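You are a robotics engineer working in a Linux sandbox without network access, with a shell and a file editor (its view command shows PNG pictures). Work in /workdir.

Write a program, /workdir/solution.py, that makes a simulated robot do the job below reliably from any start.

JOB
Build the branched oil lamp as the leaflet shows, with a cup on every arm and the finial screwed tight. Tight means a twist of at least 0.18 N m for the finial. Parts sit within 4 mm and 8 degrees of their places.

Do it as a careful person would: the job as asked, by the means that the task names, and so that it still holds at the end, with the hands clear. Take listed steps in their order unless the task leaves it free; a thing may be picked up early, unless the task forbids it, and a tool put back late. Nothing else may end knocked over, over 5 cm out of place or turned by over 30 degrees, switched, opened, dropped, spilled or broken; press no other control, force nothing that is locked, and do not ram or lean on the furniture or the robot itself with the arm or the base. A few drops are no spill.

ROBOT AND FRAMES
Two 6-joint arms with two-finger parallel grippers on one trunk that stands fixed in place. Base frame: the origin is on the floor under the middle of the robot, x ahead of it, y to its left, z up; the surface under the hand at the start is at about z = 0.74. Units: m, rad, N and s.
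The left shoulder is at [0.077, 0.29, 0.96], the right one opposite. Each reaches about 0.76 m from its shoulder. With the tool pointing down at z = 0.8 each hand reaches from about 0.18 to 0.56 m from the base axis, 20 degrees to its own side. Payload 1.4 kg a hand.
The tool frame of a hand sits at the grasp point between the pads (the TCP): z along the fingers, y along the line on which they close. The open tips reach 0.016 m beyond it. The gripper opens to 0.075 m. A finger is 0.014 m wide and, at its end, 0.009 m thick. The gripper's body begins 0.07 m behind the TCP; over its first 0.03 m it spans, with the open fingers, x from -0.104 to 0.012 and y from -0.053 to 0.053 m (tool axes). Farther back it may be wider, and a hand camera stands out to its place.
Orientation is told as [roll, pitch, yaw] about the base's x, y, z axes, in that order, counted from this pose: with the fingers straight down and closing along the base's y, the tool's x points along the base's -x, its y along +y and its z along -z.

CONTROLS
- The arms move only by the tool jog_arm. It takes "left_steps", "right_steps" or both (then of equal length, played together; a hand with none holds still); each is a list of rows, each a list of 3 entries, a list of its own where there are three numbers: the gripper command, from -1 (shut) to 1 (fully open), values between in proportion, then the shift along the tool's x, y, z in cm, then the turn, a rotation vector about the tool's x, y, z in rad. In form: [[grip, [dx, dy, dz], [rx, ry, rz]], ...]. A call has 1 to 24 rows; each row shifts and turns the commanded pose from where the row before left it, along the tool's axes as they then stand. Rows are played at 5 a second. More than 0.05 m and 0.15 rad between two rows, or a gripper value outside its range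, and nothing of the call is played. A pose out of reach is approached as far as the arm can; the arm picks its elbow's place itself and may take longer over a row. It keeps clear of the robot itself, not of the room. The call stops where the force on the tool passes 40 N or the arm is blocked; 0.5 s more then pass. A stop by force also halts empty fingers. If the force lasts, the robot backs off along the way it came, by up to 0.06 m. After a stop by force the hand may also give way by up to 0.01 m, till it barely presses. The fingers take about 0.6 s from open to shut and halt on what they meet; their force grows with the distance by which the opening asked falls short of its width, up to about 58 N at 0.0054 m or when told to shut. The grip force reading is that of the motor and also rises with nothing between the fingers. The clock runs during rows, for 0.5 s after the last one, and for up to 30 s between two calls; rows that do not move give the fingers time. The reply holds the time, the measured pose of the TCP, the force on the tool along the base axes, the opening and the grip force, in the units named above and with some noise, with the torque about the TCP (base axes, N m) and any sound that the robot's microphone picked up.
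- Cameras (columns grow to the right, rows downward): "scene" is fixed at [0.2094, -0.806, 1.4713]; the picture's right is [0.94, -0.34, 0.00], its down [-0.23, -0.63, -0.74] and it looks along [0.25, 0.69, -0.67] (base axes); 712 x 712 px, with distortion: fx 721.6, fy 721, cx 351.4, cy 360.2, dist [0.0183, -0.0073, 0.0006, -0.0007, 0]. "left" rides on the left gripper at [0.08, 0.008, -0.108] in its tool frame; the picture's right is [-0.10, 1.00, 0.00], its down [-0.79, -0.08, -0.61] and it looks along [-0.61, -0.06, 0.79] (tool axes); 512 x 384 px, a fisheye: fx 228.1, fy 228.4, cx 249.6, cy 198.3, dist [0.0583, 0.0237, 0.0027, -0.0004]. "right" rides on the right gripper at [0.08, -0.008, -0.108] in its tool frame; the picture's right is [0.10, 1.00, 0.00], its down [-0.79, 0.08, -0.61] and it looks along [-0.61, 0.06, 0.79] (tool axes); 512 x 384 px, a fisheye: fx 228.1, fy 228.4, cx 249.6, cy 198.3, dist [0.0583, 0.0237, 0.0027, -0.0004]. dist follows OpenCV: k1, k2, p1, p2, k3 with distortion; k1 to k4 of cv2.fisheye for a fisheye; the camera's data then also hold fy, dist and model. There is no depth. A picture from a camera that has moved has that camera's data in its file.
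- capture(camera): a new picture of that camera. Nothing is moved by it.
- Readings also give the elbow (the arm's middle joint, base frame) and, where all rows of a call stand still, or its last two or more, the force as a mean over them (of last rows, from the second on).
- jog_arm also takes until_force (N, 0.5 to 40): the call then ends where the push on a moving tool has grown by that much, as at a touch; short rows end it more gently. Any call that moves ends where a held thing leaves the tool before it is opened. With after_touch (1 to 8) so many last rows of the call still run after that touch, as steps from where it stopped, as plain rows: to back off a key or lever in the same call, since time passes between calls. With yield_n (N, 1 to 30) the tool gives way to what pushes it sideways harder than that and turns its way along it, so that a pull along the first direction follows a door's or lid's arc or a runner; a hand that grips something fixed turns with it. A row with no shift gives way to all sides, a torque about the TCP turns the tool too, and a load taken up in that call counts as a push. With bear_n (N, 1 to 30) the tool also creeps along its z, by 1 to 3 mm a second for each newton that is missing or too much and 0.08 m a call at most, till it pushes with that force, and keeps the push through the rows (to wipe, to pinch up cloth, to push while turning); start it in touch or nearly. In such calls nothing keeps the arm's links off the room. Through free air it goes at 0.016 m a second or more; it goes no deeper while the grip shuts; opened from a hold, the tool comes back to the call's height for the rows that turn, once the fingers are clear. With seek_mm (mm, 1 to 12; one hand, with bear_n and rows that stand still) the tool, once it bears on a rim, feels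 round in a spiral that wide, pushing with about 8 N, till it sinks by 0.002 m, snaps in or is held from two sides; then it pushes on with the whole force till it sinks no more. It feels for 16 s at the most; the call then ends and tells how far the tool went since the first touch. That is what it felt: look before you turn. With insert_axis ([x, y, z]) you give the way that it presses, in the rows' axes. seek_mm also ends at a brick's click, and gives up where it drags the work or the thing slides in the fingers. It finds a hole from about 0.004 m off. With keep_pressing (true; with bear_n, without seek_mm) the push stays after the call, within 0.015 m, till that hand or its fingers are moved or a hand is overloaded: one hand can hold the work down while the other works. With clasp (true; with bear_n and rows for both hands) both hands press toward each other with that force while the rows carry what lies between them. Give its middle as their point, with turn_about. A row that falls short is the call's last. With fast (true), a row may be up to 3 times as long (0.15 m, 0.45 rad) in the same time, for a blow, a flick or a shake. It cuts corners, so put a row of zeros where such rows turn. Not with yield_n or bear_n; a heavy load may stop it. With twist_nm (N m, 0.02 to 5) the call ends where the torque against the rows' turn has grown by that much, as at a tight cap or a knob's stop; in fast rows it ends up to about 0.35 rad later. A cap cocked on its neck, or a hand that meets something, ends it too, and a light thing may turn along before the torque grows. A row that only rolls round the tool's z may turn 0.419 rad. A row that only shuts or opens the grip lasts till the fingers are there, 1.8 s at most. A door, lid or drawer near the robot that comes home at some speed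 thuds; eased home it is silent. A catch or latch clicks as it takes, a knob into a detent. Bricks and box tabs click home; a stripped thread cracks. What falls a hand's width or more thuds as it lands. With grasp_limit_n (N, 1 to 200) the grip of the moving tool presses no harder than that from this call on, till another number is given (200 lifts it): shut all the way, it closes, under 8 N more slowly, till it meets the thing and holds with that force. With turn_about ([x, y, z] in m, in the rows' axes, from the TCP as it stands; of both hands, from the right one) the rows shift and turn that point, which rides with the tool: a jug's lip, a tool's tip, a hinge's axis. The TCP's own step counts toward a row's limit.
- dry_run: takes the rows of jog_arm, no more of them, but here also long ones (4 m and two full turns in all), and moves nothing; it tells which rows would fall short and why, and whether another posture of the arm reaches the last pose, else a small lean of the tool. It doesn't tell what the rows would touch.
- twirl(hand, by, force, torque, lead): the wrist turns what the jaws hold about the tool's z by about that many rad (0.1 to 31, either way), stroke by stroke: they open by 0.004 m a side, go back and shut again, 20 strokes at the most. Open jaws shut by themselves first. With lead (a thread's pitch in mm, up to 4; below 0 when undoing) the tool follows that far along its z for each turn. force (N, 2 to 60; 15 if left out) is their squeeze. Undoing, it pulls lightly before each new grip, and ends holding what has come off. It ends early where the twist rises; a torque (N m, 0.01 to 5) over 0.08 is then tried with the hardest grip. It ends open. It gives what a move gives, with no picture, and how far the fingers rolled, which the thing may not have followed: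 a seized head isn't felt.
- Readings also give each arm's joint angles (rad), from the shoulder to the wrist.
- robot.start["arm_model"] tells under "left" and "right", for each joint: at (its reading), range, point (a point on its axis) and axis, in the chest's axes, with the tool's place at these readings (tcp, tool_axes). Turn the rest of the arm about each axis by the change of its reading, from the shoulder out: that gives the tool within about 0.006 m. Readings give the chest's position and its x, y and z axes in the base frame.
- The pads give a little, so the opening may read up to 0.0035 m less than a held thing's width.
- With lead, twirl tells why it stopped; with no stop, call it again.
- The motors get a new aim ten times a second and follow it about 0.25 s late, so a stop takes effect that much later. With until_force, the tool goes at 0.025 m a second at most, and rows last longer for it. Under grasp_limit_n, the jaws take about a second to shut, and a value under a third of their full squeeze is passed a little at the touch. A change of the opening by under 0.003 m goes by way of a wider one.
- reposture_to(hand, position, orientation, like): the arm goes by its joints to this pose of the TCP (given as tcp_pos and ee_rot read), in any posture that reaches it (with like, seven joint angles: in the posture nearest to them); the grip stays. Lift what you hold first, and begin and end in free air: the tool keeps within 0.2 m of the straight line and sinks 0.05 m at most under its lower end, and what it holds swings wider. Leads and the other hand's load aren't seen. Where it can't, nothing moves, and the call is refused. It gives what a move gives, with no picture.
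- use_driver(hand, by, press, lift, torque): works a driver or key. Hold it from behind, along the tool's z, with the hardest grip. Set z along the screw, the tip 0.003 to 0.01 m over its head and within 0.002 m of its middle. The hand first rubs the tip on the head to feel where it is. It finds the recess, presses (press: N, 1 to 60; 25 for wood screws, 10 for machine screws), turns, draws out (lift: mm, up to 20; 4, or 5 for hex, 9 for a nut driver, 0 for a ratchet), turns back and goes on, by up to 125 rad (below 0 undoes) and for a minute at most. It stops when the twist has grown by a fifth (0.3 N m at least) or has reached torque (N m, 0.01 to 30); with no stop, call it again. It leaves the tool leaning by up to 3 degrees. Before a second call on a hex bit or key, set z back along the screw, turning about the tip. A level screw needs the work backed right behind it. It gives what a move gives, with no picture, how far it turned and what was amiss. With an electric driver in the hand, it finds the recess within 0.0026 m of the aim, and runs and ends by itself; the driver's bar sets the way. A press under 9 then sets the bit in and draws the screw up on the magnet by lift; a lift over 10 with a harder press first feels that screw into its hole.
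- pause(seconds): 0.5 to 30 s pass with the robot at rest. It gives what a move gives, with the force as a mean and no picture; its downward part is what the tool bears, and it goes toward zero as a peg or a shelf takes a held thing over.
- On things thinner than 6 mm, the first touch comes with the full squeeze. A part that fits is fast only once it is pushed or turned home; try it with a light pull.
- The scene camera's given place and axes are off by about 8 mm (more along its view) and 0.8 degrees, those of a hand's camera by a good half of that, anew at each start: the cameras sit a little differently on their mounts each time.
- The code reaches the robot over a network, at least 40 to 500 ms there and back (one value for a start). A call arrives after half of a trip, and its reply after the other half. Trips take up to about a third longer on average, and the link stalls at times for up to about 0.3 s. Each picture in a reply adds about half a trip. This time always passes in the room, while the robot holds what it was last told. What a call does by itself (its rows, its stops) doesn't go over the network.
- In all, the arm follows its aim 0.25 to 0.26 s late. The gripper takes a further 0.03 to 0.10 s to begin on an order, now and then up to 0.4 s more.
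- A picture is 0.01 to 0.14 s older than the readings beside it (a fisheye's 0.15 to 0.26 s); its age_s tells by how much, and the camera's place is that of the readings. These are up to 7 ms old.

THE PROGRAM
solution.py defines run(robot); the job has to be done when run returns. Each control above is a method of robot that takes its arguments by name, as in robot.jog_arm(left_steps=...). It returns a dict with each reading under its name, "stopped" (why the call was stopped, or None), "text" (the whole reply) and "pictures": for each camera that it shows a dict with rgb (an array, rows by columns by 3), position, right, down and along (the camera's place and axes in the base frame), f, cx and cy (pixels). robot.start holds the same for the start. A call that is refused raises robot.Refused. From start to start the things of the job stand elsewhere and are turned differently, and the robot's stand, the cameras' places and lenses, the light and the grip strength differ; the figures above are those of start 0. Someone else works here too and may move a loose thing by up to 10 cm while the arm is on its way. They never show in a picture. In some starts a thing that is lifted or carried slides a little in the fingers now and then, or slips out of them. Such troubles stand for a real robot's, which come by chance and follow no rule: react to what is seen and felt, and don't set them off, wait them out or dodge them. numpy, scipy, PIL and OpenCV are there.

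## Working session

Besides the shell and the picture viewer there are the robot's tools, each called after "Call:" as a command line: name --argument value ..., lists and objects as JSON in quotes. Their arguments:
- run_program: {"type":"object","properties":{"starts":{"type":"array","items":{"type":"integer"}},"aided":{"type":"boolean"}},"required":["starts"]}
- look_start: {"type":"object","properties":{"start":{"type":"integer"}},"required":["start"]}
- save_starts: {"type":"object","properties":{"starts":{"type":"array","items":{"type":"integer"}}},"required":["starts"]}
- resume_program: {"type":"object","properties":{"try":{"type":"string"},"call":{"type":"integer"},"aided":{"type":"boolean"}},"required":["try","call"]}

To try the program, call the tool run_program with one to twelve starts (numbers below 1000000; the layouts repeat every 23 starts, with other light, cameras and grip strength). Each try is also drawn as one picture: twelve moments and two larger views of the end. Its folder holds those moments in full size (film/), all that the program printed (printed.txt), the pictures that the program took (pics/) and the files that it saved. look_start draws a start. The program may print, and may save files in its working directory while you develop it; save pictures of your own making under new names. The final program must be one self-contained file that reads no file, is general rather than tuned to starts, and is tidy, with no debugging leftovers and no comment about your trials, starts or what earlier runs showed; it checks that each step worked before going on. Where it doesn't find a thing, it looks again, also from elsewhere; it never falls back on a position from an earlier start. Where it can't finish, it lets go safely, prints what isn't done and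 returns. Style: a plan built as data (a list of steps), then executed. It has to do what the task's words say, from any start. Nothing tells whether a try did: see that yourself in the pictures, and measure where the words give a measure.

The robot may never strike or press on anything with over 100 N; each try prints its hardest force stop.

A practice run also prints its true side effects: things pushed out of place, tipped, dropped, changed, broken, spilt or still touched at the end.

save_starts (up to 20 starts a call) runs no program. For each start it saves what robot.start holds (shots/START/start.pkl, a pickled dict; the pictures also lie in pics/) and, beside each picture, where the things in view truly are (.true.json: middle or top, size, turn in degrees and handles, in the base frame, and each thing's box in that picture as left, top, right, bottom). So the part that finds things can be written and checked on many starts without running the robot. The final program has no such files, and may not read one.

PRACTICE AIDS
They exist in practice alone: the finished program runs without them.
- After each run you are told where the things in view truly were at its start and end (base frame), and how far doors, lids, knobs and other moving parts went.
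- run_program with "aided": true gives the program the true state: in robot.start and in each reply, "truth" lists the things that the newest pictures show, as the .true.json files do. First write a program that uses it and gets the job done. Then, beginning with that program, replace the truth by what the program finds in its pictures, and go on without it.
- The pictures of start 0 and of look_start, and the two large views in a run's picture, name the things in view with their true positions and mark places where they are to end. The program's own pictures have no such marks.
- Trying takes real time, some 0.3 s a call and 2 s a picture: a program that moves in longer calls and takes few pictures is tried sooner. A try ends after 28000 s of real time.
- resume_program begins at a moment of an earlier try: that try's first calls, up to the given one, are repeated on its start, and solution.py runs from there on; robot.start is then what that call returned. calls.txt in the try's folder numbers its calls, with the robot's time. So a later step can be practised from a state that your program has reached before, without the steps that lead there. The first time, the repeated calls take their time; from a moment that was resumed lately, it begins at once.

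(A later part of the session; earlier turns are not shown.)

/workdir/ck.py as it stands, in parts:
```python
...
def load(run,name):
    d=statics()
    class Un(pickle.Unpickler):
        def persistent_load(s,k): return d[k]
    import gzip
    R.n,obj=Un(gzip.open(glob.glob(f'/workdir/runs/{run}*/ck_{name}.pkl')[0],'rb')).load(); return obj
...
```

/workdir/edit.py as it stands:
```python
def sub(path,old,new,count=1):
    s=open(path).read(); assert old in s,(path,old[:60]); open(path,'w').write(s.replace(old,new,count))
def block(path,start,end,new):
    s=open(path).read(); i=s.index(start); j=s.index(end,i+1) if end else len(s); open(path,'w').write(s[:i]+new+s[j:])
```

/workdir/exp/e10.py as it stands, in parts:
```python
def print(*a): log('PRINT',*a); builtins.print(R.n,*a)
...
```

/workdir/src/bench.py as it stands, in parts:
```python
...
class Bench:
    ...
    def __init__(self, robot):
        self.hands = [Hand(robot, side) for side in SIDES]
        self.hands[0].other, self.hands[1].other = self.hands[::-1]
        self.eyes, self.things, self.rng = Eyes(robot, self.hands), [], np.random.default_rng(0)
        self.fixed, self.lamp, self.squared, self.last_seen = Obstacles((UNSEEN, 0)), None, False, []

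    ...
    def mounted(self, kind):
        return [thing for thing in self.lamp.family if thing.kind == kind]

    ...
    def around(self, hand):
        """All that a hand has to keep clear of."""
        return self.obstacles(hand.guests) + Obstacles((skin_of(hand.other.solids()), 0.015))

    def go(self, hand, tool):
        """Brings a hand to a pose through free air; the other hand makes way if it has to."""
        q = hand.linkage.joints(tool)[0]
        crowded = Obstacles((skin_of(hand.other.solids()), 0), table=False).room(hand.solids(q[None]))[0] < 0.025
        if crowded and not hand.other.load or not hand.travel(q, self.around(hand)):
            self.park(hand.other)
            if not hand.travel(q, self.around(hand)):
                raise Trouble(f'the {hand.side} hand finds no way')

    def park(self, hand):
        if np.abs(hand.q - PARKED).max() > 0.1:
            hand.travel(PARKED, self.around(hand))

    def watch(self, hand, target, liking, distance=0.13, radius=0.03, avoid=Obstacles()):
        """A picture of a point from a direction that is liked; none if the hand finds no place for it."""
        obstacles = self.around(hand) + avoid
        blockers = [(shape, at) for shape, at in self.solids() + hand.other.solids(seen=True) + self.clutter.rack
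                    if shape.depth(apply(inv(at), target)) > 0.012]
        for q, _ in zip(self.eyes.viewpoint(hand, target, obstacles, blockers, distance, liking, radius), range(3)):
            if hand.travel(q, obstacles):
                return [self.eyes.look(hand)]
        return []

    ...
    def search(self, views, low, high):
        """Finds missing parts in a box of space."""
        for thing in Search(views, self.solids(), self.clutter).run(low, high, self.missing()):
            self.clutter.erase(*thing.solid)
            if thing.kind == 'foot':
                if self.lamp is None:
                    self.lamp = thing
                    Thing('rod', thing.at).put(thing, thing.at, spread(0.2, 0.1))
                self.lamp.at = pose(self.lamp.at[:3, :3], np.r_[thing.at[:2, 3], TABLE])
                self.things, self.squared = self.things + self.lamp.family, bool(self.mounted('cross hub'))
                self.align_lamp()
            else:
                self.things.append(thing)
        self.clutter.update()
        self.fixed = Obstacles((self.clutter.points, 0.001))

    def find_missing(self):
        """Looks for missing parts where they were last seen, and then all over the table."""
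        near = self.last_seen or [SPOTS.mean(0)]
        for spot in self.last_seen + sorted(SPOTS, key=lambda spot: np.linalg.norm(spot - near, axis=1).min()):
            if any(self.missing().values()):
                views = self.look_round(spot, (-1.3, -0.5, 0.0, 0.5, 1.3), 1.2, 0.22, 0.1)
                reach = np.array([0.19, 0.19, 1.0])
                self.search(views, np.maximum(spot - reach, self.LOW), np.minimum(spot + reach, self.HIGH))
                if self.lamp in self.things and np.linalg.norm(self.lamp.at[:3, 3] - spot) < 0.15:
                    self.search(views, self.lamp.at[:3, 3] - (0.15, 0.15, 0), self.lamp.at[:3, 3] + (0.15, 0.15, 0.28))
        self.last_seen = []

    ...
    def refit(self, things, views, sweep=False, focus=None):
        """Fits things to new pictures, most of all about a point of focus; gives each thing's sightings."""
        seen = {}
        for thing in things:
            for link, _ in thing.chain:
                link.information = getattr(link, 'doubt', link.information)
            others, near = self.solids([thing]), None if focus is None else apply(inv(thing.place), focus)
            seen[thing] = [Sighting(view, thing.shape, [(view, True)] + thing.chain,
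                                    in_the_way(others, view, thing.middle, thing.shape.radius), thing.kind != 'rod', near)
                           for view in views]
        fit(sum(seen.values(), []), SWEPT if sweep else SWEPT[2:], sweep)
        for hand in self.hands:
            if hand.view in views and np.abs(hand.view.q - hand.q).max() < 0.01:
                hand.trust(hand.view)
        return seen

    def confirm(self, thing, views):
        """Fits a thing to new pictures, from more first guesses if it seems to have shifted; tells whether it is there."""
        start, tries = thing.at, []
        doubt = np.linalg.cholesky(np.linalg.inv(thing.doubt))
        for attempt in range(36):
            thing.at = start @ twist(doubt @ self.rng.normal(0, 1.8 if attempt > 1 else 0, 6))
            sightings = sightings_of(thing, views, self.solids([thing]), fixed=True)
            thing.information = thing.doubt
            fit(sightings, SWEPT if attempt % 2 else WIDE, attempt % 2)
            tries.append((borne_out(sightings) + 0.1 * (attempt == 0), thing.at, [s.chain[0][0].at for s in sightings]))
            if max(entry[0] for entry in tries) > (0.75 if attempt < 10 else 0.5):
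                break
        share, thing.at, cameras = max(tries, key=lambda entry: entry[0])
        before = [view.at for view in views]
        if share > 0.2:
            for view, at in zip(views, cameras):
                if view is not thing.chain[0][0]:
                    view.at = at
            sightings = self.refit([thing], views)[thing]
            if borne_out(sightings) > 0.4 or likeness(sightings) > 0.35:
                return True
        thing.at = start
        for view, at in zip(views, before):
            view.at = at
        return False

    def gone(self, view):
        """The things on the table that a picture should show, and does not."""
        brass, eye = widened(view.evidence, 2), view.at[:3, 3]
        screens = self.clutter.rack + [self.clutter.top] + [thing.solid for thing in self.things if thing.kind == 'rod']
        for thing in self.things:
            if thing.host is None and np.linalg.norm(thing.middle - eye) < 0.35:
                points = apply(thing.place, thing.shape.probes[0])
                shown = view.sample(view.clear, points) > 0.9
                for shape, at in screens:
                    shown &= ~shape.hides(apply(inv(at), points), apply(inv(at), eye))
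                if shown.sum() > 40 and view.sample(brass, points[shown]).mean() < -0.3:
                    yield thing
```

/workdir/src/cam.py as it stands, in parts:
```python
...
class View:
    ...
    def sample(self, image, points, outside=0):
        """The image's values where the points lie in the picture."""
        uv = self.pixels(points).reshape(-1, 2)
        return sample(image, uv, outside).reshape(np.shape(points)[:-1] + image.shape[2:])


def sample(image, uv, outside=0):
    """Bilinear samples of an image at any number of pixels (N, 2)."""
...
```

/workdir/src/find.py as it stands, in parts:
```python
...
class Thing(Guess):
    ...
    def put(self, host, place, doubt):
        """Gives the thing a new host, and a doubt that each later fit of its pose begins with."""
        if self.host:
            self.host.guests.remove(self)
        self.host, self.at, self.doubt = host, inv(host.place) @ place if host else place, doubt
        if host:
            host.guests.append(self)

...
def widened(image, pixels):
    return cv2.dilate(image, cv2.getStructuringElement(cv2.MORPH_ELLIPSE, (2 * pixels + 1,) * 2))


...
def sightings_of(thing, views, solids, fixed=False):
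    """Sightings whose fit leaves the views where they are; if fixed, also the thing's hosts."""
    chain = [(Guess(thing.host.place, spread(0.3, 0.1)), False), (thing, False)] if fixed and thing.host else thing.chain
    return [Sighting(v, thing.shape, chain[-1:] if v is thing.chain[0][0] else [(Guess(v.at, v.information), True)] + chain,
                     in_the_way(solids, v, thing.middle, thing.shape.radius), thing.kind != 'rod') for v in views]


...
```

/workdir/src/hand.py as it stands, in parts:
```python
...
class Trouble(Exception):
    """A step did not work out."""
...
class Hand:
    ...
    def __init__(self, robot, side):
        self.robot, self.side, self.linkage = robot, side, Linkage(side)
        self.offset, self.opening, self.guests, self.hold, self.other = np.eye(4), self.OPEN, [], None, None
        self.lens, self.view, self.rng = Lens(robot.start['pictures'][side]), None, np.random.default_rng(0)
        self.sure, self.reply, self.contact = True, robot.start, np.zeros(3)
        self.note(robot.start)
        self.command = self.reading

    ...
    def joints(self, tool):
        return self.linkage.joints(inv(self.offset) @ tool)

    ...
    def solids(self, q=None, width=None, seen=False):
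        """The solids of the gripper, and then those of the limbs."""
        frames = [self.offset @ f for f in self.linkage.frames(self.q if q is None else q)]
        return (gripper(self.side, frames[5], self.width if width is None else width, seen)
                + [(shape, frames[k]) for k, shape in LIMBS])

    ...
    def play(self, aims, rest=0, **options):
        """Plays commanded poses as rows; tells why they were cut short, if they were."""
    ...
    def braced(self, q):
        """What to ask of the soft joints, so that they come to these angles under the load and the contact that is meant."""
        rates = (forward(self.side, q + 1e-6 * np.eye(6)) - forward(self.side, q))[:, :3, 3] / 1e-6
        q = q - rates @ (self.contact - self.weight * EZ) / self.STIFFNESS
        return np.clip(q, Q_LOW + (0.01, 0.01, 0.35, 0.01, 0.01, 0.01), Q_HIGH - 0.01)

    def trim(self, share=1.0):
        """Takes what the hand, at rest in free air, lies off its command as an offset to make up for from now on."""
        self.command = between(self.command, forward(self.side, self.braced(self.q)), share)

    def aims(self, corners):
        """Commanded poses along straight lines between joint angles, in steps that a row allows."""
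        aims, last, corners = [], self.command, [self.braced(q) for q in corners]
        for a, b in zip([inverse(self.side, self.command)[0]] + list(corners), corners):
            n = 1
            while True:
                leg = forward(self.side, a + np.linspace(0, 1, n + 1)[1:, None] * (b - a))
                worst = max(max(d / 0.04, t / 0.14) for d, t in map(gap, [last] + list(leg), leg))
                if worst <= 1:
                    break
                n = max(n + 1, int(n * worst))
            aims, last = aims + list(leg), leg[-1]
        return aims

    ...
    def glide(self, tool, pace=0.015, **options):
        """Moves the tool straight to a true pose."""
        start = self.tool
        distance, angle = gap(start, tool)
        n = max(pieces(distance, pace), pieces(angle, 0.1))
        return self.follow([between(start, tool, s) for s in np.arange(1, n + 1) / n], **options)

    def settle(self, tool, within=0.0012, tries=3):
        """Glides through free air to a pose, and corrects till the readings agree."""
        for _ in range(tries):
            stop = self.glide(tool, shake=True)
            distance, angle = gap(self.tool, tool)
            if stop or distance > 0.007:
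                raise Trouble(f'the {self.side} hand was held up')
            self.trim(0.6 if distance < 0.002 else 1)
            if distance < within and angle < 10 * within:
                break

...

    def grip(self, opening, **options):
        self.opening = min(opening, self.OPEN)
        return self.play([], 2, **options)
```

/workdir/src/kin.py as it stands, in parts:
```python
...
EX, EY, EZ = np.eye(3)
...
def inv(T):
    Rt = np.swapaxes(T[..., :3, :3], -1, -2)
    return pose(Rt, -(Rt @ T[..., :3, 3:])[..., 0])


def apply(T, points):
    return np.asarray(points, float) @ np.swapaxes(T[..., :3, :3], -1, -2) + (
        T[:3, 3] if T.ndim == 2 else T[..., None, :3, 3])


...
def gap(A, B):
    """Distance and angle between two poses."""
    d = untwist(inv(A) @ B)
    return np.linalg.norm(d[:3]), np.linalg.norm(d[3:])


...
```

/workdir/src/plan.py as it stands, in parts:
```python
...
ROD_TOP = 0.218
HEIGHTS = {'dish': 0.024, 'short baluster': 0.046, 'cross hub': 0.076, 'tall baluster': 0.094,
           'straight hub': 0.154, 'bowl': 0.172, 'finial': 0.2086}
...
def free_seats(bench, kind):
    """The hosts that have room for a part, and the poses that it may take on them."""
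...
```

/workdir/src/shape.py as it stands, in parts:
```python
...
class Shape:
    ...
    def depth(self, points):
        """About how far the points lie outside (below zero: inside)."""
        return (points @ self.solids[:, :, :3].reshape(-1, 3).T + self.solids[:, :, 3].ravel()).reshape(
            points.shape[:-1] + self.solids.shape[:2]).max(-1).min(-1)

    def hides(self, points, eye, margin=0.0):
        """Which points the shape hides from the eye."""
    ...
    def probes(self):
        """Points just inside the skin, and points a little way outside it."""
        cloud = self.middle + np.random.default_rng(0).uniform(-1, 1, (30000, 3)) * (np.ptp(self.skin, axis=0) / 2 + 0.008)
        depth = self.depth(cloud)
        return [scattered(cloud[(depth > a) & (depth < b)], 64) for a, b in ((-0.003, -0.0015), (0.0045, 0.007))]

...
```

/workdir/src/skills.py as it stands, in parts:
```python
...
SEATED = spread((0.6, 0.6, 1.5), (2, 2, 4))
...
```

```bash
cd /workdir; python3 - <<'E'
import pickle,sys,numpy as np
np.set_printoptions(precision=2,suppress=True,linewidth=200)
for run in ('022_start27','022_start24','022_start25','022_start26'):
  M=pickle.load(open(f'/workdir/runs/{run}/moves.pkl','rb'))
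  for side in ('left','right'):
    m=[m for m in M if m['side']==side]
    print(run,side,np.degrees(m[0]['q']-m[0]['c']),np.degrees(m[1]['q']-m[1]['c']),np.degrees(m[2]['q']-m[2]['c']))
M=pickle.load(open(f'/workdir/runs/022_start24/moves.pkl','rb'))
print('rows',sum(m['rows']+m['rest'] for m in M),'moves',len(M),'travel-like',sum(m['rows'] for m in M if m['rows']>19),sum(m['rows']>19 for m in M))
E
sed -n 110,329p src/find.py
```

```text
022_start27 left [ 0.01  0.19 -0.04  0.12 -0.02  0.12] [ 0.06  0.3  -0.32  0.23 -0.12  0.08] [-0.01 -0.12  0.24 -0.2  -0.21  0.1 ]
022_start27 right [-0.01  0.03  0.1  -0.22  0.08 -0.2 ] [-0.09 -0.04 -0.17  0.15 -0.2   0.16] [ 0.06  0.26 -0.57  0.25  0.06  0.08]
022_start24 left [ 0.01  0.08 -0.06  0.05  0.05  0.07] [ 0.07  0.09  0.13 -0.11 -0.11  0.11] [-0.01  0.15 -0.1   0.25  0.09  0.1 ]
022_start24 right [-0.13  0.21 -0.25  0.05 -0.09  0.05] [ 0.34  0.08  0.2  -0.09  0.13  0.25] [-0.01  0.1  -0.01 -0.03 -0.03 -0.01]
022_start25 left [-0.31 -0.18  0.14 -0.13 -0.28 -0.01] [ 0.22  0.13 -0.25  0.13  0.21 -0.18] [ 0.12 -0.23  0.3  -0.07  0.    0.23]
022_start25 right [-0.07 -0.02  0.11 -0.02 -0.02 -0.04] [-0.09 -0.16 -0.    0.23 -0.09 -0.14] [ 0.11  0.09  0.03 -0.14 -0.01  0.06]
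022_start26 left [ 0.01 -0.14  0.12  0.06 -0.05 -0.18] [ 0.04  0.09 -0.06  0.2  -0.03  0.32] [ 0.02 -0.19  0.2  -0.19 -0.09  0.02]
022_start26 right [-0.05  0.1   0.09 -0.11 -0.06 -0.13] [-0.08 -0.11  0.17 -0.1   0.08  0.04] [ 0.25  0.33 -0.19  0.27  0.06  0.05]
rows 8091 moves 548 travel-like 4097 131


class Search:
    """Finds parts where the views agree on brass that no known thing accounts for."""
    CELL, LIKELY = 0.0025, 0.43

    def __init__(self, views, known, clutter):
        self.views, self.clutter, self.solids = views, clutter, clutter.rack + [clutter.top]
        self.rng = np.random.default_rng(len(views))
        self.taken = {view: np.zeros(view.hidden.shape, np.uint8) for view in views}
        for solid in known:
            self.account(*solid)

    def account(self, shape, at):
        self.solids.append((shape, at))
        for view in self.views:
            window, covered = silhouette(view, shape, at)
            if covered.size:
                self.taken[view][window] |= widened(covered, 2)

    def agreement(self, points, slack):
        """From zero to one: how well the views agree on new brass at the points, give or take some pixels."""
        against, support, shades = np.zeros(len(points)), np.zeros(len(points)), []
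        possible = self.clutter.possible(points)
        for shape, at in self.clutter.rack + [self.clutter.top]:
            depth = shape.depth(apply(inv(at), points))
            shades.append((shape, inv(at), (depth < 0.04) & (points[:, 2] < TABLE + shape.skin[:, 2].max())))
            possible &= depth > -0.004
        alive = np.nonzero(possible)[0]
        for view in self.views:
            uv = view.pixels(points[alive])
            seen = sample(widened(view.evidence, slack) if slack else view.evidence, uv)
            weight = np.minimum(0.15 / ((points[alive] - view.at[:3, 3]) ** 2).sum(1), 1) ** 1.5
            for shape, back, shaded in shades:
                close = np.nonzero(shaded[alive])[0]
                weight[close[shape.hides(apply(back, points[alive[close]]), apply(back, view.at[:3, 3]))]] = 0
            against[alive] += weight * np.maximum(-seen, 0)
            support[alive] += np.sqrt(weight) * np.maximum(seen, 0) * (1 - sample(self.taken[view], uv))
            alive = alive[against[alive] < 3.5]
        return np.exp(-against * 5 / (support + 2.5)) * np.clip(support - 0.9, 0, 1)

    def lumps(self, grid):
        """The lumps of new brass on a coarse grid: the corner and the finer cells' agreement of each."""
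        layers = np.array_split(grid, 1 + grid.size // 200000, 2)
        coarse = np.dstack([self.agreement(layer.reshape(-1, 3), 2).reshape(layer.shape[:3]) for layer in layers])
        labels = ndimage.label(coarse > 0.4, np.ones((3, 3, 3)))[0]
        for k, box in enumerate(ndimage.find_objects(labels)):
            if (labels[box] == k + 1).sum() > 12:
                mine = ndimage.binary_dilation(np.pad(labels[box] == k + 1, 2), np.ones((3, 3, 3)))
                mine, corner = np.kron(mine, np.ones((2, 2, 2), bool)), grid[box][0, 0, 0] - 4.5 * self.CELL
                cells = np.zeros(mine.shape, np.float32)
                cells[mine] = self.agreement(corner + np.argwhere(mine) * self.CELL, 0)
                if (cells > 0.5).sum() > 60:
                    yield corner, cells

    def match(self, kind, posture, corner, cells):
        """How well a part in some posture fits a lump at best, and in which pose."""
        shape, rng, full = SHAPES[kind], self.rng, np.argwhere(cells > 0.5) * self.CELL + corner
        inner, outer = shape.probes
        probes = (np.vstack([inner, outer]) - shape.middle).astype(np.float32) / self.CELL
        weights = np.r_[np.full(len(inner), 1 / len(inner)), np.full(len(outer), -0.6 / len(outer))].astype(np.float32)

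        def worth(R, p):
            at = (R.reshape(-1, 3).astype(np.float32) @ probes.T).reshape(len(R), 3, -1)
            at += ((p - corner) / self.CELL + 0.5)[..., None]
            return cells.ravel()[np.ravel_multi_index(at.astype(int).transpose(1, 0, 2), cells.shape, mode='clip')] @ weights

        standing = posture == 'usual' and 'arm' not in kind
        downs = [-EZ] if standing or posture in ('racked', 'leaning') else shape.rests[:2 if posture == 'usual' else None]
        n = 300 if standing else int(30000 * shape.radius * min(len(downs) + 1, 5))
        rests, rest = np.array([swing(down, -EZ) for down in downs]), rng.integers(0, len(downs), n)
        lying = np.arange(n) < {'leaning': 0, 'tumbled': n // 2}.get(posture, n)
        lean = Rotation.from_rotvec(rng.normal(0, 0.25, (n, 3)) * ~lying[:, None]).as_matrix()
        R = lean @ spin(2, rng.uniform(0, 2 * np.pi, n)) @ rests[rest]
        p = full[rng.integers(0, len(full), n)] - (R @ probes[rng.integers(0, len(inner), n), :, None])[..., 0] * self.CELL
        p[lying, 2] = TABLE - (rests[:, 2] @ (shape.skin - shape.middle).T).min(1)[rest[lying]]
        p[:, 2] += (posture == 'racked') * (Clutter.RACK_HEIGHT - 0.0157)
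        for size, kept in ((0.004, 40), (0.003, 25), (0.002, 12), (0.0015, 6), (0.001, 3)):
            best = np.argsort(-worth(R, p))[:kept // 3 if standing else kept]
            R, p, n = np.repeat(R[best], 20, 0), np.repeat(p[best], 20, 0), 20 * len(best)
            change = rng.normal(0, size, (n, 6)) * (np.arange(n) % 20 > 0)[:, None]
            change[::1 if standing else 2, 2:5] = 0
            R, p = Rotation.from_rotvec(change[:, 3:] / shape.radius).as_matrix() @ R, p + change[:, :3]
        scores = worth(R, p)
        at = pose(R[scores.argmax()], p[scores.argmax()]) @ shift(*-shape.middle)
        covered = cKDTree(apply(at, shape.skin)[:, :2]).query(full[::1 + len(full) // 300, :2])[0] < 0.005
        return scores.max() + 0.5 * covered.mean(), at

    def fitted(self, kind, at):
        thing = Thing(kind, at)
        sightings = sightings_of(thing, showing(self.views, thing), self.solids)
        fit(sightings, (12,) + WIDE if kind in ('foot', 'dish') else WIDE[1:])
        thing.likeness = likeness(sightings, self.taken) - (0 if thing.standing or 'arm' in kind else 0.12)
        return thing

    def offers(self, corner, cells, kinds):
        """The things that a lump may be, fitted to the pictures."""
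        full, things = corner + np.argwhere(cells > 0.5) * self.CELL, []
        kinds = [kind for kind in kinds if SHAPES[kind].radius < 0.9 * np.linalg.norm(np.ptp(full, axis=0))]
        racked = any((shape.depth(apply(inv(at), full - 0.01 * EZ)) < 0).sum() > 40 for shape, at in self.clutter.rack)
        for posture in ('racked', 'usual', 'leaning', 'tumbled')[not racked:]:
            if max((thing.likeness for thing in things), default=0) > 0.64:
                break
            matches = [(*self.match(kind, posture, corner, cells), kind) for kind in kinds
                       if posture == 'usual' or kind != 'foot' and (posture != 'racked' or 'arm' in kind)]
            matches.sort(key=lambda match: -match[0])
            for score, at, kind in matches[:3]:
                if score > max(0.45, matches[0][0] - 0.22):
                    things.append(self.fitted(kind, at))
                    if 0.15 < things[-1].likeness < 0.6:
                        things.append(self.fitted(kind, things[-1].at))
        return things

    def run(self, low, high, wanted):
        """Finds up to the wanted numbers of each kind in a box of space, the likeliest things first."""
        wanted, found, offers = dict(wanted), [], []
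        grids = [lattice(low, high, 2 * self.CELL)]
        while grids and any(wanted.values()):
            kinds = [kind for kind in wanted if wanted[kind]]
            for corner, cells in [lump for grid in grids for lump in self.lumps(grid)]:
                room = np.maximum(corner, low), np.minimum(corner + np.array(cells.shape) * self.CELL, high)
                offers += [(room, thing) for thing in self.offers(corner, cells, kinds)]
            grids, settled = [], set()
            for room, thing in sorted(offers, key=lambda offer: -offer[1].likeness):
                clash = any((other.shape.depth(apply(inv(other.at) @ thing.at, thing.shape.probes[0])) < 0).mean() > 0.08
                            for other in found if np.linalg.norm(other.middle - thing.middle) < 0.15)
                if id(room) not in settled and wanted[thing.kind] and thing.likeness > self.LIKELY and not clash:
                    settled.add(id(room))
                    wanted[thing.kind] -= 1
                    found.append(thing)
                    self.account(*thing.solid)
                    grids.append(lattice(*room, 2 * self.CELL))
            self.log = getattr(self, 'log', []) + offers
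            offers = []
        return found


# ---------------------------------------------------------------- what else is on the table

class Clutter:
    """The table's outline, the rack, and a height map of all that is not bare table."""
    CELL, CORNER, RACK_HEIGHT = 0.003, np.array([0.08, -0.96, TABLE]), 0.022

    def __init__(self, views):
        self.grid = lattice(self.CORNER, (1.04, 0.96, TABLE + 0.001), self.CELL)[:, :, 0]
        tables = [cv2.erode(view.table().astype(np.uint8), np.ones((3, 3), np.uint8)) for view in views]

        def share(images, points, reach=0.8):
            near = [view.sample(view.clear, points) * (np.linalg.norm(points - view.at[:3, 3], axis=-1) < reach) for view in views]
            return sum(view.sample(image, points) * w for view, image, w in zip(views, images, near)) / (sum(near) + 1e-6)

        bare = share(tables, self.grid)
        broad, bare = ndimage.binary_opening(bare > 0.5, np.ones((11, 11))), bare > 0.05
        self.top = self.rectangle(ndimage.binary_dilation(broad & self.largest(bare), np.ones((5, 5))), -0.04, -0.001)
        inside = self.top[0].depth(apply(inv(self.top[1]), self.grid - 0.02 * EZ)) < -0.008
        self.bare, taken = bare & inside, ndimage.binary_opening(inside & ~bare & (self.grid[..., 0] > 0.24), np.ones((2, 2)))
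        colours = [view.ratios(0.8) for view in views]
        wood = [((yellow > 0.15) & (view.evidence < 0)).astype(np.uint8) for view, (_, yellow) in zip(views, colours)]
        pale = [((red < -0.25) & (yellow < 0.15)).astype(np.uint8) for red, yellow in colours]
        wood = ndimage.binary_closing(share(wood, self.grid + self.RACK_HEIGHT * EZ, 0.6) > 0.5, np.ones((5, 5))) & inside
        wood = self.largest(ndimage.binary_opening(wood, np.ones((7, 7))))
        self.rack = [self.fit_rack(wood, views)] if wood.sum() * self.CELL ** 2 > 0.01 else []
        self.height, rising = np.zeros(bare.shape), taken.copy()
        for z in np.arange(0.01, 0.3, 0.01):
            self.height[rising] = z
            rising[rising] = share(tables, self.grid[rising] + z * EZ) < 0.05
        leaflet = self.largest(taken & ndimage.binary_closing(share(pale, self.grid) > 0.5, np.ones((9, 9))))
        slope = np.cumsum(ndimage.binary_dilation(leaflet, np.ones((3, 15))), 0) * self.CELL * 1.9
        self.height = np.where(ndimage.binary_dilation(leaflet, np.ones((7, 3))), np.minimum(slope, 0.3), self.height)
        self.leaflet = ndimage.binary_dilation(leaflet, np.ones((3, 21)))
        for solid in self.rack:
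            self.erase(*solid)

    @staticmethod
    def largest(mask):
        labels, n = ndimage.label(mask)
        return labels == 1 + np.bincount(labels.ravel())[1:].argmax() if n else mask

    def rectangle(self, mask, low, high):
        """The box, between two heights over the table, that just covers a mask's cells."""
        middle, sides, angle = cv2.minAreaRect(self.grid[mask][:, :2].copy())
        shape = box(*(1000 * (np.array(sides) + self.CELL)), (1000 * low, 1000 * high), min(sides) / 25)
        return shape, pose(spin(2, np.radians(angle)), np.r_[middle, TABLE])

    def fit_rack(self, mask, views):
        """The rack as its edges show it; failing that, as its colour does."""
        rough, at = self.rectangle(mask, 0, self.RACK_HEIGHT)
        size = np.ptp(rough.skin, axis=0)
        rack = Guess(at @ pose(spin(2, np.pi / 2 * (size[0] > size[1]))), spread((8, 8, 0.2), (0.1, 0.1, 4)))
        shape = box(124, 250, (0, 1000 * self.RACK_HEIGHT), 0.005)
        sightings = [Sighting(view, shape, [(Guess(view.at, view.information), True), (rack, False)], brass=False)
                     for view in views if np.linalg.norm(view.at[:3, 3] - at[:3, 3]) < 0.5]
        fit(sightings, (12,) + WIDE)
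        return (shape, rack.at) if borne_out(sightings) > 0.4 else (rough, at)

    def cells(self, points):
        return np.clip(((points - self.CORNER)[..., :2] / self.CELL).round().astype(np.int32), 0, np.array(self.bare.shape) - 1)

    def possible(self, points):
        """Where a part can be: anywhere but in the leaflet, whose drawings look like brass."""
        return ~self.leaflet[tuple(self.cells(points).T)]

    def erase(self, shape, at):
        """Takes what a known thing accounts for out of the height map."""
        cells = self.cells(apply(at, shape.skin)).astype(np.int32)
        covered = cv2.fillConvexPoly(np.zeros(self.height.shape, np.uint8), cv2.convexHull(cells[:, ::-1].copy()), 1)
        self.height[(widened(covered, 3) > 0) & (self.height < 0.15)] = 0

    def update(self):
        """Renews the points on the height map, on the rack and on the wall behind the table."""
        back = self.grid[self.bare][:, 0].max()
        height = self.height * ndimage.binary_opening(self.height > 0, np.ones((4, 4)))
        doubtful = ndimage.binary_opening(height > 0, np.ones((9, 9))) & (self.grid[..., 0] > back - 0.16) & (height < 0.15)
        height = np.maximum(height, 0.2 * ndimage.binary_dilation(doubtful, np.ones((9, 9))))
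        height = ndimage.maximum_filter(height, 2)[::2, ::2]
        lowest, points = ndimage.minimum_filter(height, 3), [skin_of(self.rack)]
        for below in np.arange(0, 0.3, 0.008):
            side = (height > 0) & (height - below > lowest - 0.004)
            points.append(self.grid[::2, ::2][side] + np.outer(height[side] - below, EZ))
        self.points = np.vstack(points + [lattice((back, -0.9, TABLE), (back + 0.001, 0.9, 1.4), 0.03).reshape(-1, 3)])
```

```bash
cd /workdir; cp -r src src_ctx8; cat edit.py; python3 - <<'E'
exec(open('edit.py').read())
H='src/hand.py'
sub(H,"self.sure, self.reply, self.contact = True, robot.start, np.zeros(3)","self.sure, self.reply, self.contact, self.bias = True, robot.start, np.zeros(3), np.zeros(6)")
sub(H,"q = q - rates @ (self.contact - self.weight * EZ) / self.STIFFNESS","q = q + self.bias - rates @ (self.contact - self.weight * EZ) / self.STIFFNESS")
block(H,"    def trim(","    def aims(","")
block(H,"    def settle(","    def grip(",'''    def settle(self, tool, within=0.0012):
        """Glides through free air to a pose, and corrects till the readings agree."""
        before, bias = 0.025, self.bias
        for _ in range(3):
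            stop = self.glide(tool, shake=True)
            distance, angle = gap(self.tool, tool)
            if stop or distance > max(0.0035, 0.6 * before):
                self.bias = bias
                raise Trouble(f'the {self.side} hand was held up')
            self.bias, before = self.bias + (0.5 if distance < 0.002 else 0.9) * (self.joints(tool)[0] - self.q), distance
            if distance < within and angle < 10 * within:
                break

    def travel(self, goal, obstacles, shake=False):
        """Goes through free air to these joint angles; tells whether it got there."""
        self.offset, self.bias = np.eye(4), np.zeros(6)
        for _ in range(3):
            route = self.route(goal, obstacles)
            if route is None:
                return False
            way = np.sign(goal - np.vstack([self.q, route])[-2])
            end = goal + np.outer(self.SHAKE, self.FRICTION) if shake else [goal + 0.8 * way * np.abs(self.FRICTION)]
            if not self.play(self.aims([q for q in route for _ in range(2)] + list(end)), 1):
                return True
        return False

''')
B='src/bench.py'
sub(B,"not hand.travel(q, self.around(hand)):\n            self.park(hand.other)\n            if not hand.travel(q, self.around(hand)):","not hand.travel(q, self.around(hand), True):\n            self.park(hand.other)\n            if not hand.travel(q, self.around(hand), True):")
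sub(B,"self.fixed, self.lamp, self.squared, self.last_seen","self.fixed, self.lamp, self.yaw_known, self.last_seen")
sub(B,"self.things, self.squared = self.things","self.things, self.yaw_known = self.things")
sub(B,'''        blockers = [(shape, at) for shape, at in self.solids() + hand.other.solids(seen=True) + self.clutter.rack
                    if shape.depth(apply(inv(at), target)) > 0.012]''','''        blockers = [(shape, at) for shape, at in self.solids() * (radius < 0.1) + hand.other.solids(seen=True) + self.clutter.rack
                    if shape.depth(apply(inv(at), target)) > 0.012]''')
sub(B,'''            else:
                self.things.append(thing)
''','''            else:
                self.things.append(thing)
                self.adopt(thing)
''')
sub(B,'''    def find_missing(self):''','''    def adopt(self, thing):
        """Counts a part that is found well down the rod as mounted."""
        if self.lamp and thing.kind in HEIGHTS:
            rod = self.lamp.guests[0]
            x, y, z = apply(inv(rod.place), thing.middle)
            if np.hypot(x, y) < 0.008 and z < ROD_TOP - 0.02:
                thing.seat = min((seat for _, seat in free_seats(self, thing.kind)), key=lambda seat: gap(rod.place @ seat, thing.at)[1])
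                thing.put(rod, rod.place @ thing.seat, SEATED)

    def find_missing(self):''')
sub(B,"others, near = self.solids([thing]), None","others, near = self.solids([thing]) + self.clutter.rack, None")
sub(B,"sightings_of(thing, views, self.solids([thing]), fixed=True)","sightings_of(thing, views, self.solids([thing]) + self.clutter.rack, fixed=True)")
block(B,"    def gone(","@@END",'''    def brass_at(self, thing, views):
        """From one where the pictures show brass all over a thing's place, to minus one; and at how many points."""
        points, seen = apply(thing.place, thing.shape.probes[0]), []
        screens = self.clutter.rack + [self.clutter.top] + [other.solid for other in self.things if other.kind == 'rod']
        for view in views:
            shown = view.sample(view.clear, points) > 0.9
            for shape, at in screens:
                shown &= ~shape.hides(apply(inv(at), points), apply(inv(at), view.at[:3, 3]))
            seen.extend(view.sample(widened(view.evidence, 2), points[shown]))
        return sum(seen) / (len(seen) + 5), len(seen)

    def gone(self, view):
        """The things on the table that a picture should show, and does not."""
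        near = [thing for thing in self.things if thing.host is None and np.linalg.norm(thing.middle - view.at[:3, 3]) < 0.35]
        return [thing for thing in near for brass, count in [self.brass_at(thing, [view])] if count > 40 and brass < -0.3]
''') if False else None
s=open(B).read(); i=s.index("    def gone(")
open(B,'w').write(s[:i]+'''    def brass_at(self, thing, views):
        """From one where the pictures show brass all over a thing's place, to minus one; and at how many points."""
        points, seen = apply(thing.place, thing.shape.probes[0]), []
        screens = self.clutter.rack + [self.clutter.top] + [other.solid for other in self.things if other.kind == 'rod']
        for view in views:
            shown = view.sample(view.clear, points) > 0.9
            for shape, at in screens:
                shown &= ~shape.hides(apply(inv(at), points), apply(inv(at), view.at[:3, 3]))
            seen.extend(view.sample(widened(view.evidence, 2), points[shown]))
        return sum(seen) / (len(seen) + 5), len(seen)

    def gone(self, view):
        """The things on the table that a picture should show, and does not."""
        near = [thing for thing in self.things if thing.host is None and np.linalg.norm(thing.middle - view.at[:3, 3]) < 0.35]
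        return [thing for thing in near for brass, count in [self.brass_at(thing, [view])] if count > 40 and brass < -0.3]
''')
E
grep -n "probes" src/shape.py; sed -n '/def probes/,/return/p;/def rests/,/return/p' src/shape.py; cat src/head.py; sed -n '/def locate/,/def adjust/p' src/table.py
```

```text
def sub(path,old,new,count=1):
    s=open(path).read(); assert old in s,(path,old[:60]); open(path,'w').write(s.replace(old,new,count))
def block(path,start,end,new):
    s=open(path).read(); i=s.index(start); j=s.index(end,i+1) if end else len(s); open(path,'w').write(s[:i]+new+s[j:])
61:    def probes(self):
    def probes(self):
        """Points just inside the skin, and points a little way outside it."""
        cloud = self.middle + np.random.default_rng(0).uniform(-1, 1, (30000, 3)) * (np.ptp(self.skin, axis=0) / 2 + 0.008)
        depth = self.depth(cloud)
        return [scattered(cloud[(depth > a) & (depth < b)], 64) for a, b in ((-0.003, -0.0015), (0.0045, 0.007))]
    def rests(self):
        """The directions, in its own axes, that point down when the shape lies on a flat ground."""
        planes, centre = ConvexHull(self.skin).equations, self.skin.mean(0)
        height = -(planes[:, :3] @ centre + planes[:, 3])
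        under = centre + height[:, None] * planes[:, :3]
        order = np.argsort(height)
        normals = planes[order[(under[order] @ planes[:, :3].T + planes[:, 3]).max(1) < 0.0003], :3]
        return normals[~np.triu(normals @ normals.T > 0.95, 1).any(0)]
from contextlib import contextmanager
from functools import cached_property

import numpy as np
import cv2
from numpy.lib.stride_tricks import sliding_window_view
from scipy import fft, ndimage, sparse
from scipy.optimize import least_squares
from scipy.sparse.csgraph import dijkstra
from scipy.sparse.linalg import spsolve
from scipy.spatial import ConvexHull, cKDTree
from scipy.spatial.transform import Rotation
    def locate(self, view, wide=False):
        """Corrects the view's camera pose by the mosaic; tells whether that worked."""
        stages = ((24, 48, 32, 6.0), (20, 12, 24, 1.5)) if wide else ((18, 9, 20, 1.5),)
        camera = view.at
        for half, reach, step, slack in stages + ((14, 3, 16, 0.4),):
            cells, uv = self.match(view, camera, half, reach, step)
            if len(cells) < 10:
                return False
            for scale in (4 * slack, 2 * slack, slack, slack, slack):
                X = apply(inv(camera), self.points(cells))
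                at, rates = pixel_rates(view.lens, X)
                J, miss = -rates @ point_rates(X), at - uv
                weight = 1 / (1 + (miss ** 2).sum(1) / scale ** 2) ** 2 / 0.5 ** 2
                H = np.einsum('n,nia,nib->ab', weight, J, J) + view.information
                pull = np.einsum('n,nia,ni->a', weight, J, miss) + view.information @ untwist(inv(view.at) @ camera)
                camera = camera @ twist(-np.linalg.solve(H, pull))
        good = np.linalg.norm(miss, axis=1) < 0.8
        if good.sum() < max(10, 0.4 * len(good)):
            return False
        view.at, view.information, view.marks = camera, loosened(H, 0.15, 0.03), (cells[good], uv[good])
        return True

    def adjust(self, views):
```

```bash
cd /workdir; ls; wc -l src/*.py
```

```text
build.sh
ck.py
crops.py
dev.py
dim.py
ds
edit.py
exp
lg.py
lg.sh
mk.sh
mkbench.py
mkds.py
mock.py
mockall.sh
mont.py
ov.py
pics
replay.py
runs
s10.py
s11.py
s12.py
s13.py
s14.py
s15.py
s7.py
s8.py
s9.py
sdbg.py
shots
solution.py
src
src_ctx4
src_ctx7
src_ctx8
start0
study1.py
study2.py
study3.py
study4.py
study5.py
study6.py
t1.py
t10.py
t11.py
t12.py
t13.py
t14.py
t15.py
t16.py
t17.py
t18.py
t19.py
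t2.py
t20.py
t21.py
t22.py
t23.py
t24.py
t3.py
t4.py
t5.py
t6.py
t7.py
t8.py
t9.py
tdet.py
u1.py
u2.py
u3.py
u4.py
u5.py
u6.py
v
why.py
   205 src/bench.py
    76 src/body.py
   166 src/cam.py
    95 src/eyes.py
   329 src/find.py
   144 src/fit.py
   104 src/grasp.py
   217 src/hand.py
    12 src/head.py
   156 src/job.py
   146 src/kin.py
    58 src/parts.py
   345 src/plan.py
   166 src/shape.py
   289 src/skills.py
   219 src/table.py
  2727 total
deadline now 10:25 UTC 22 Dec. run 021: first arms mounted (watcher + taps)
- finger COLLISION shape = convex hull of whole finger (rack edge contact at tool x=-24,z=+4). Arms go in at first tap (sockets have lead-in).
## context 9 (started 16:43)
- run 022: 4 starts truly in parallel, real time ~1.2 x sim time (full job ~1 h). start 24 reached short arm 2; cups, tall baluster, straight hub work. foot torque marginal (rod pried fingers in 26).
```

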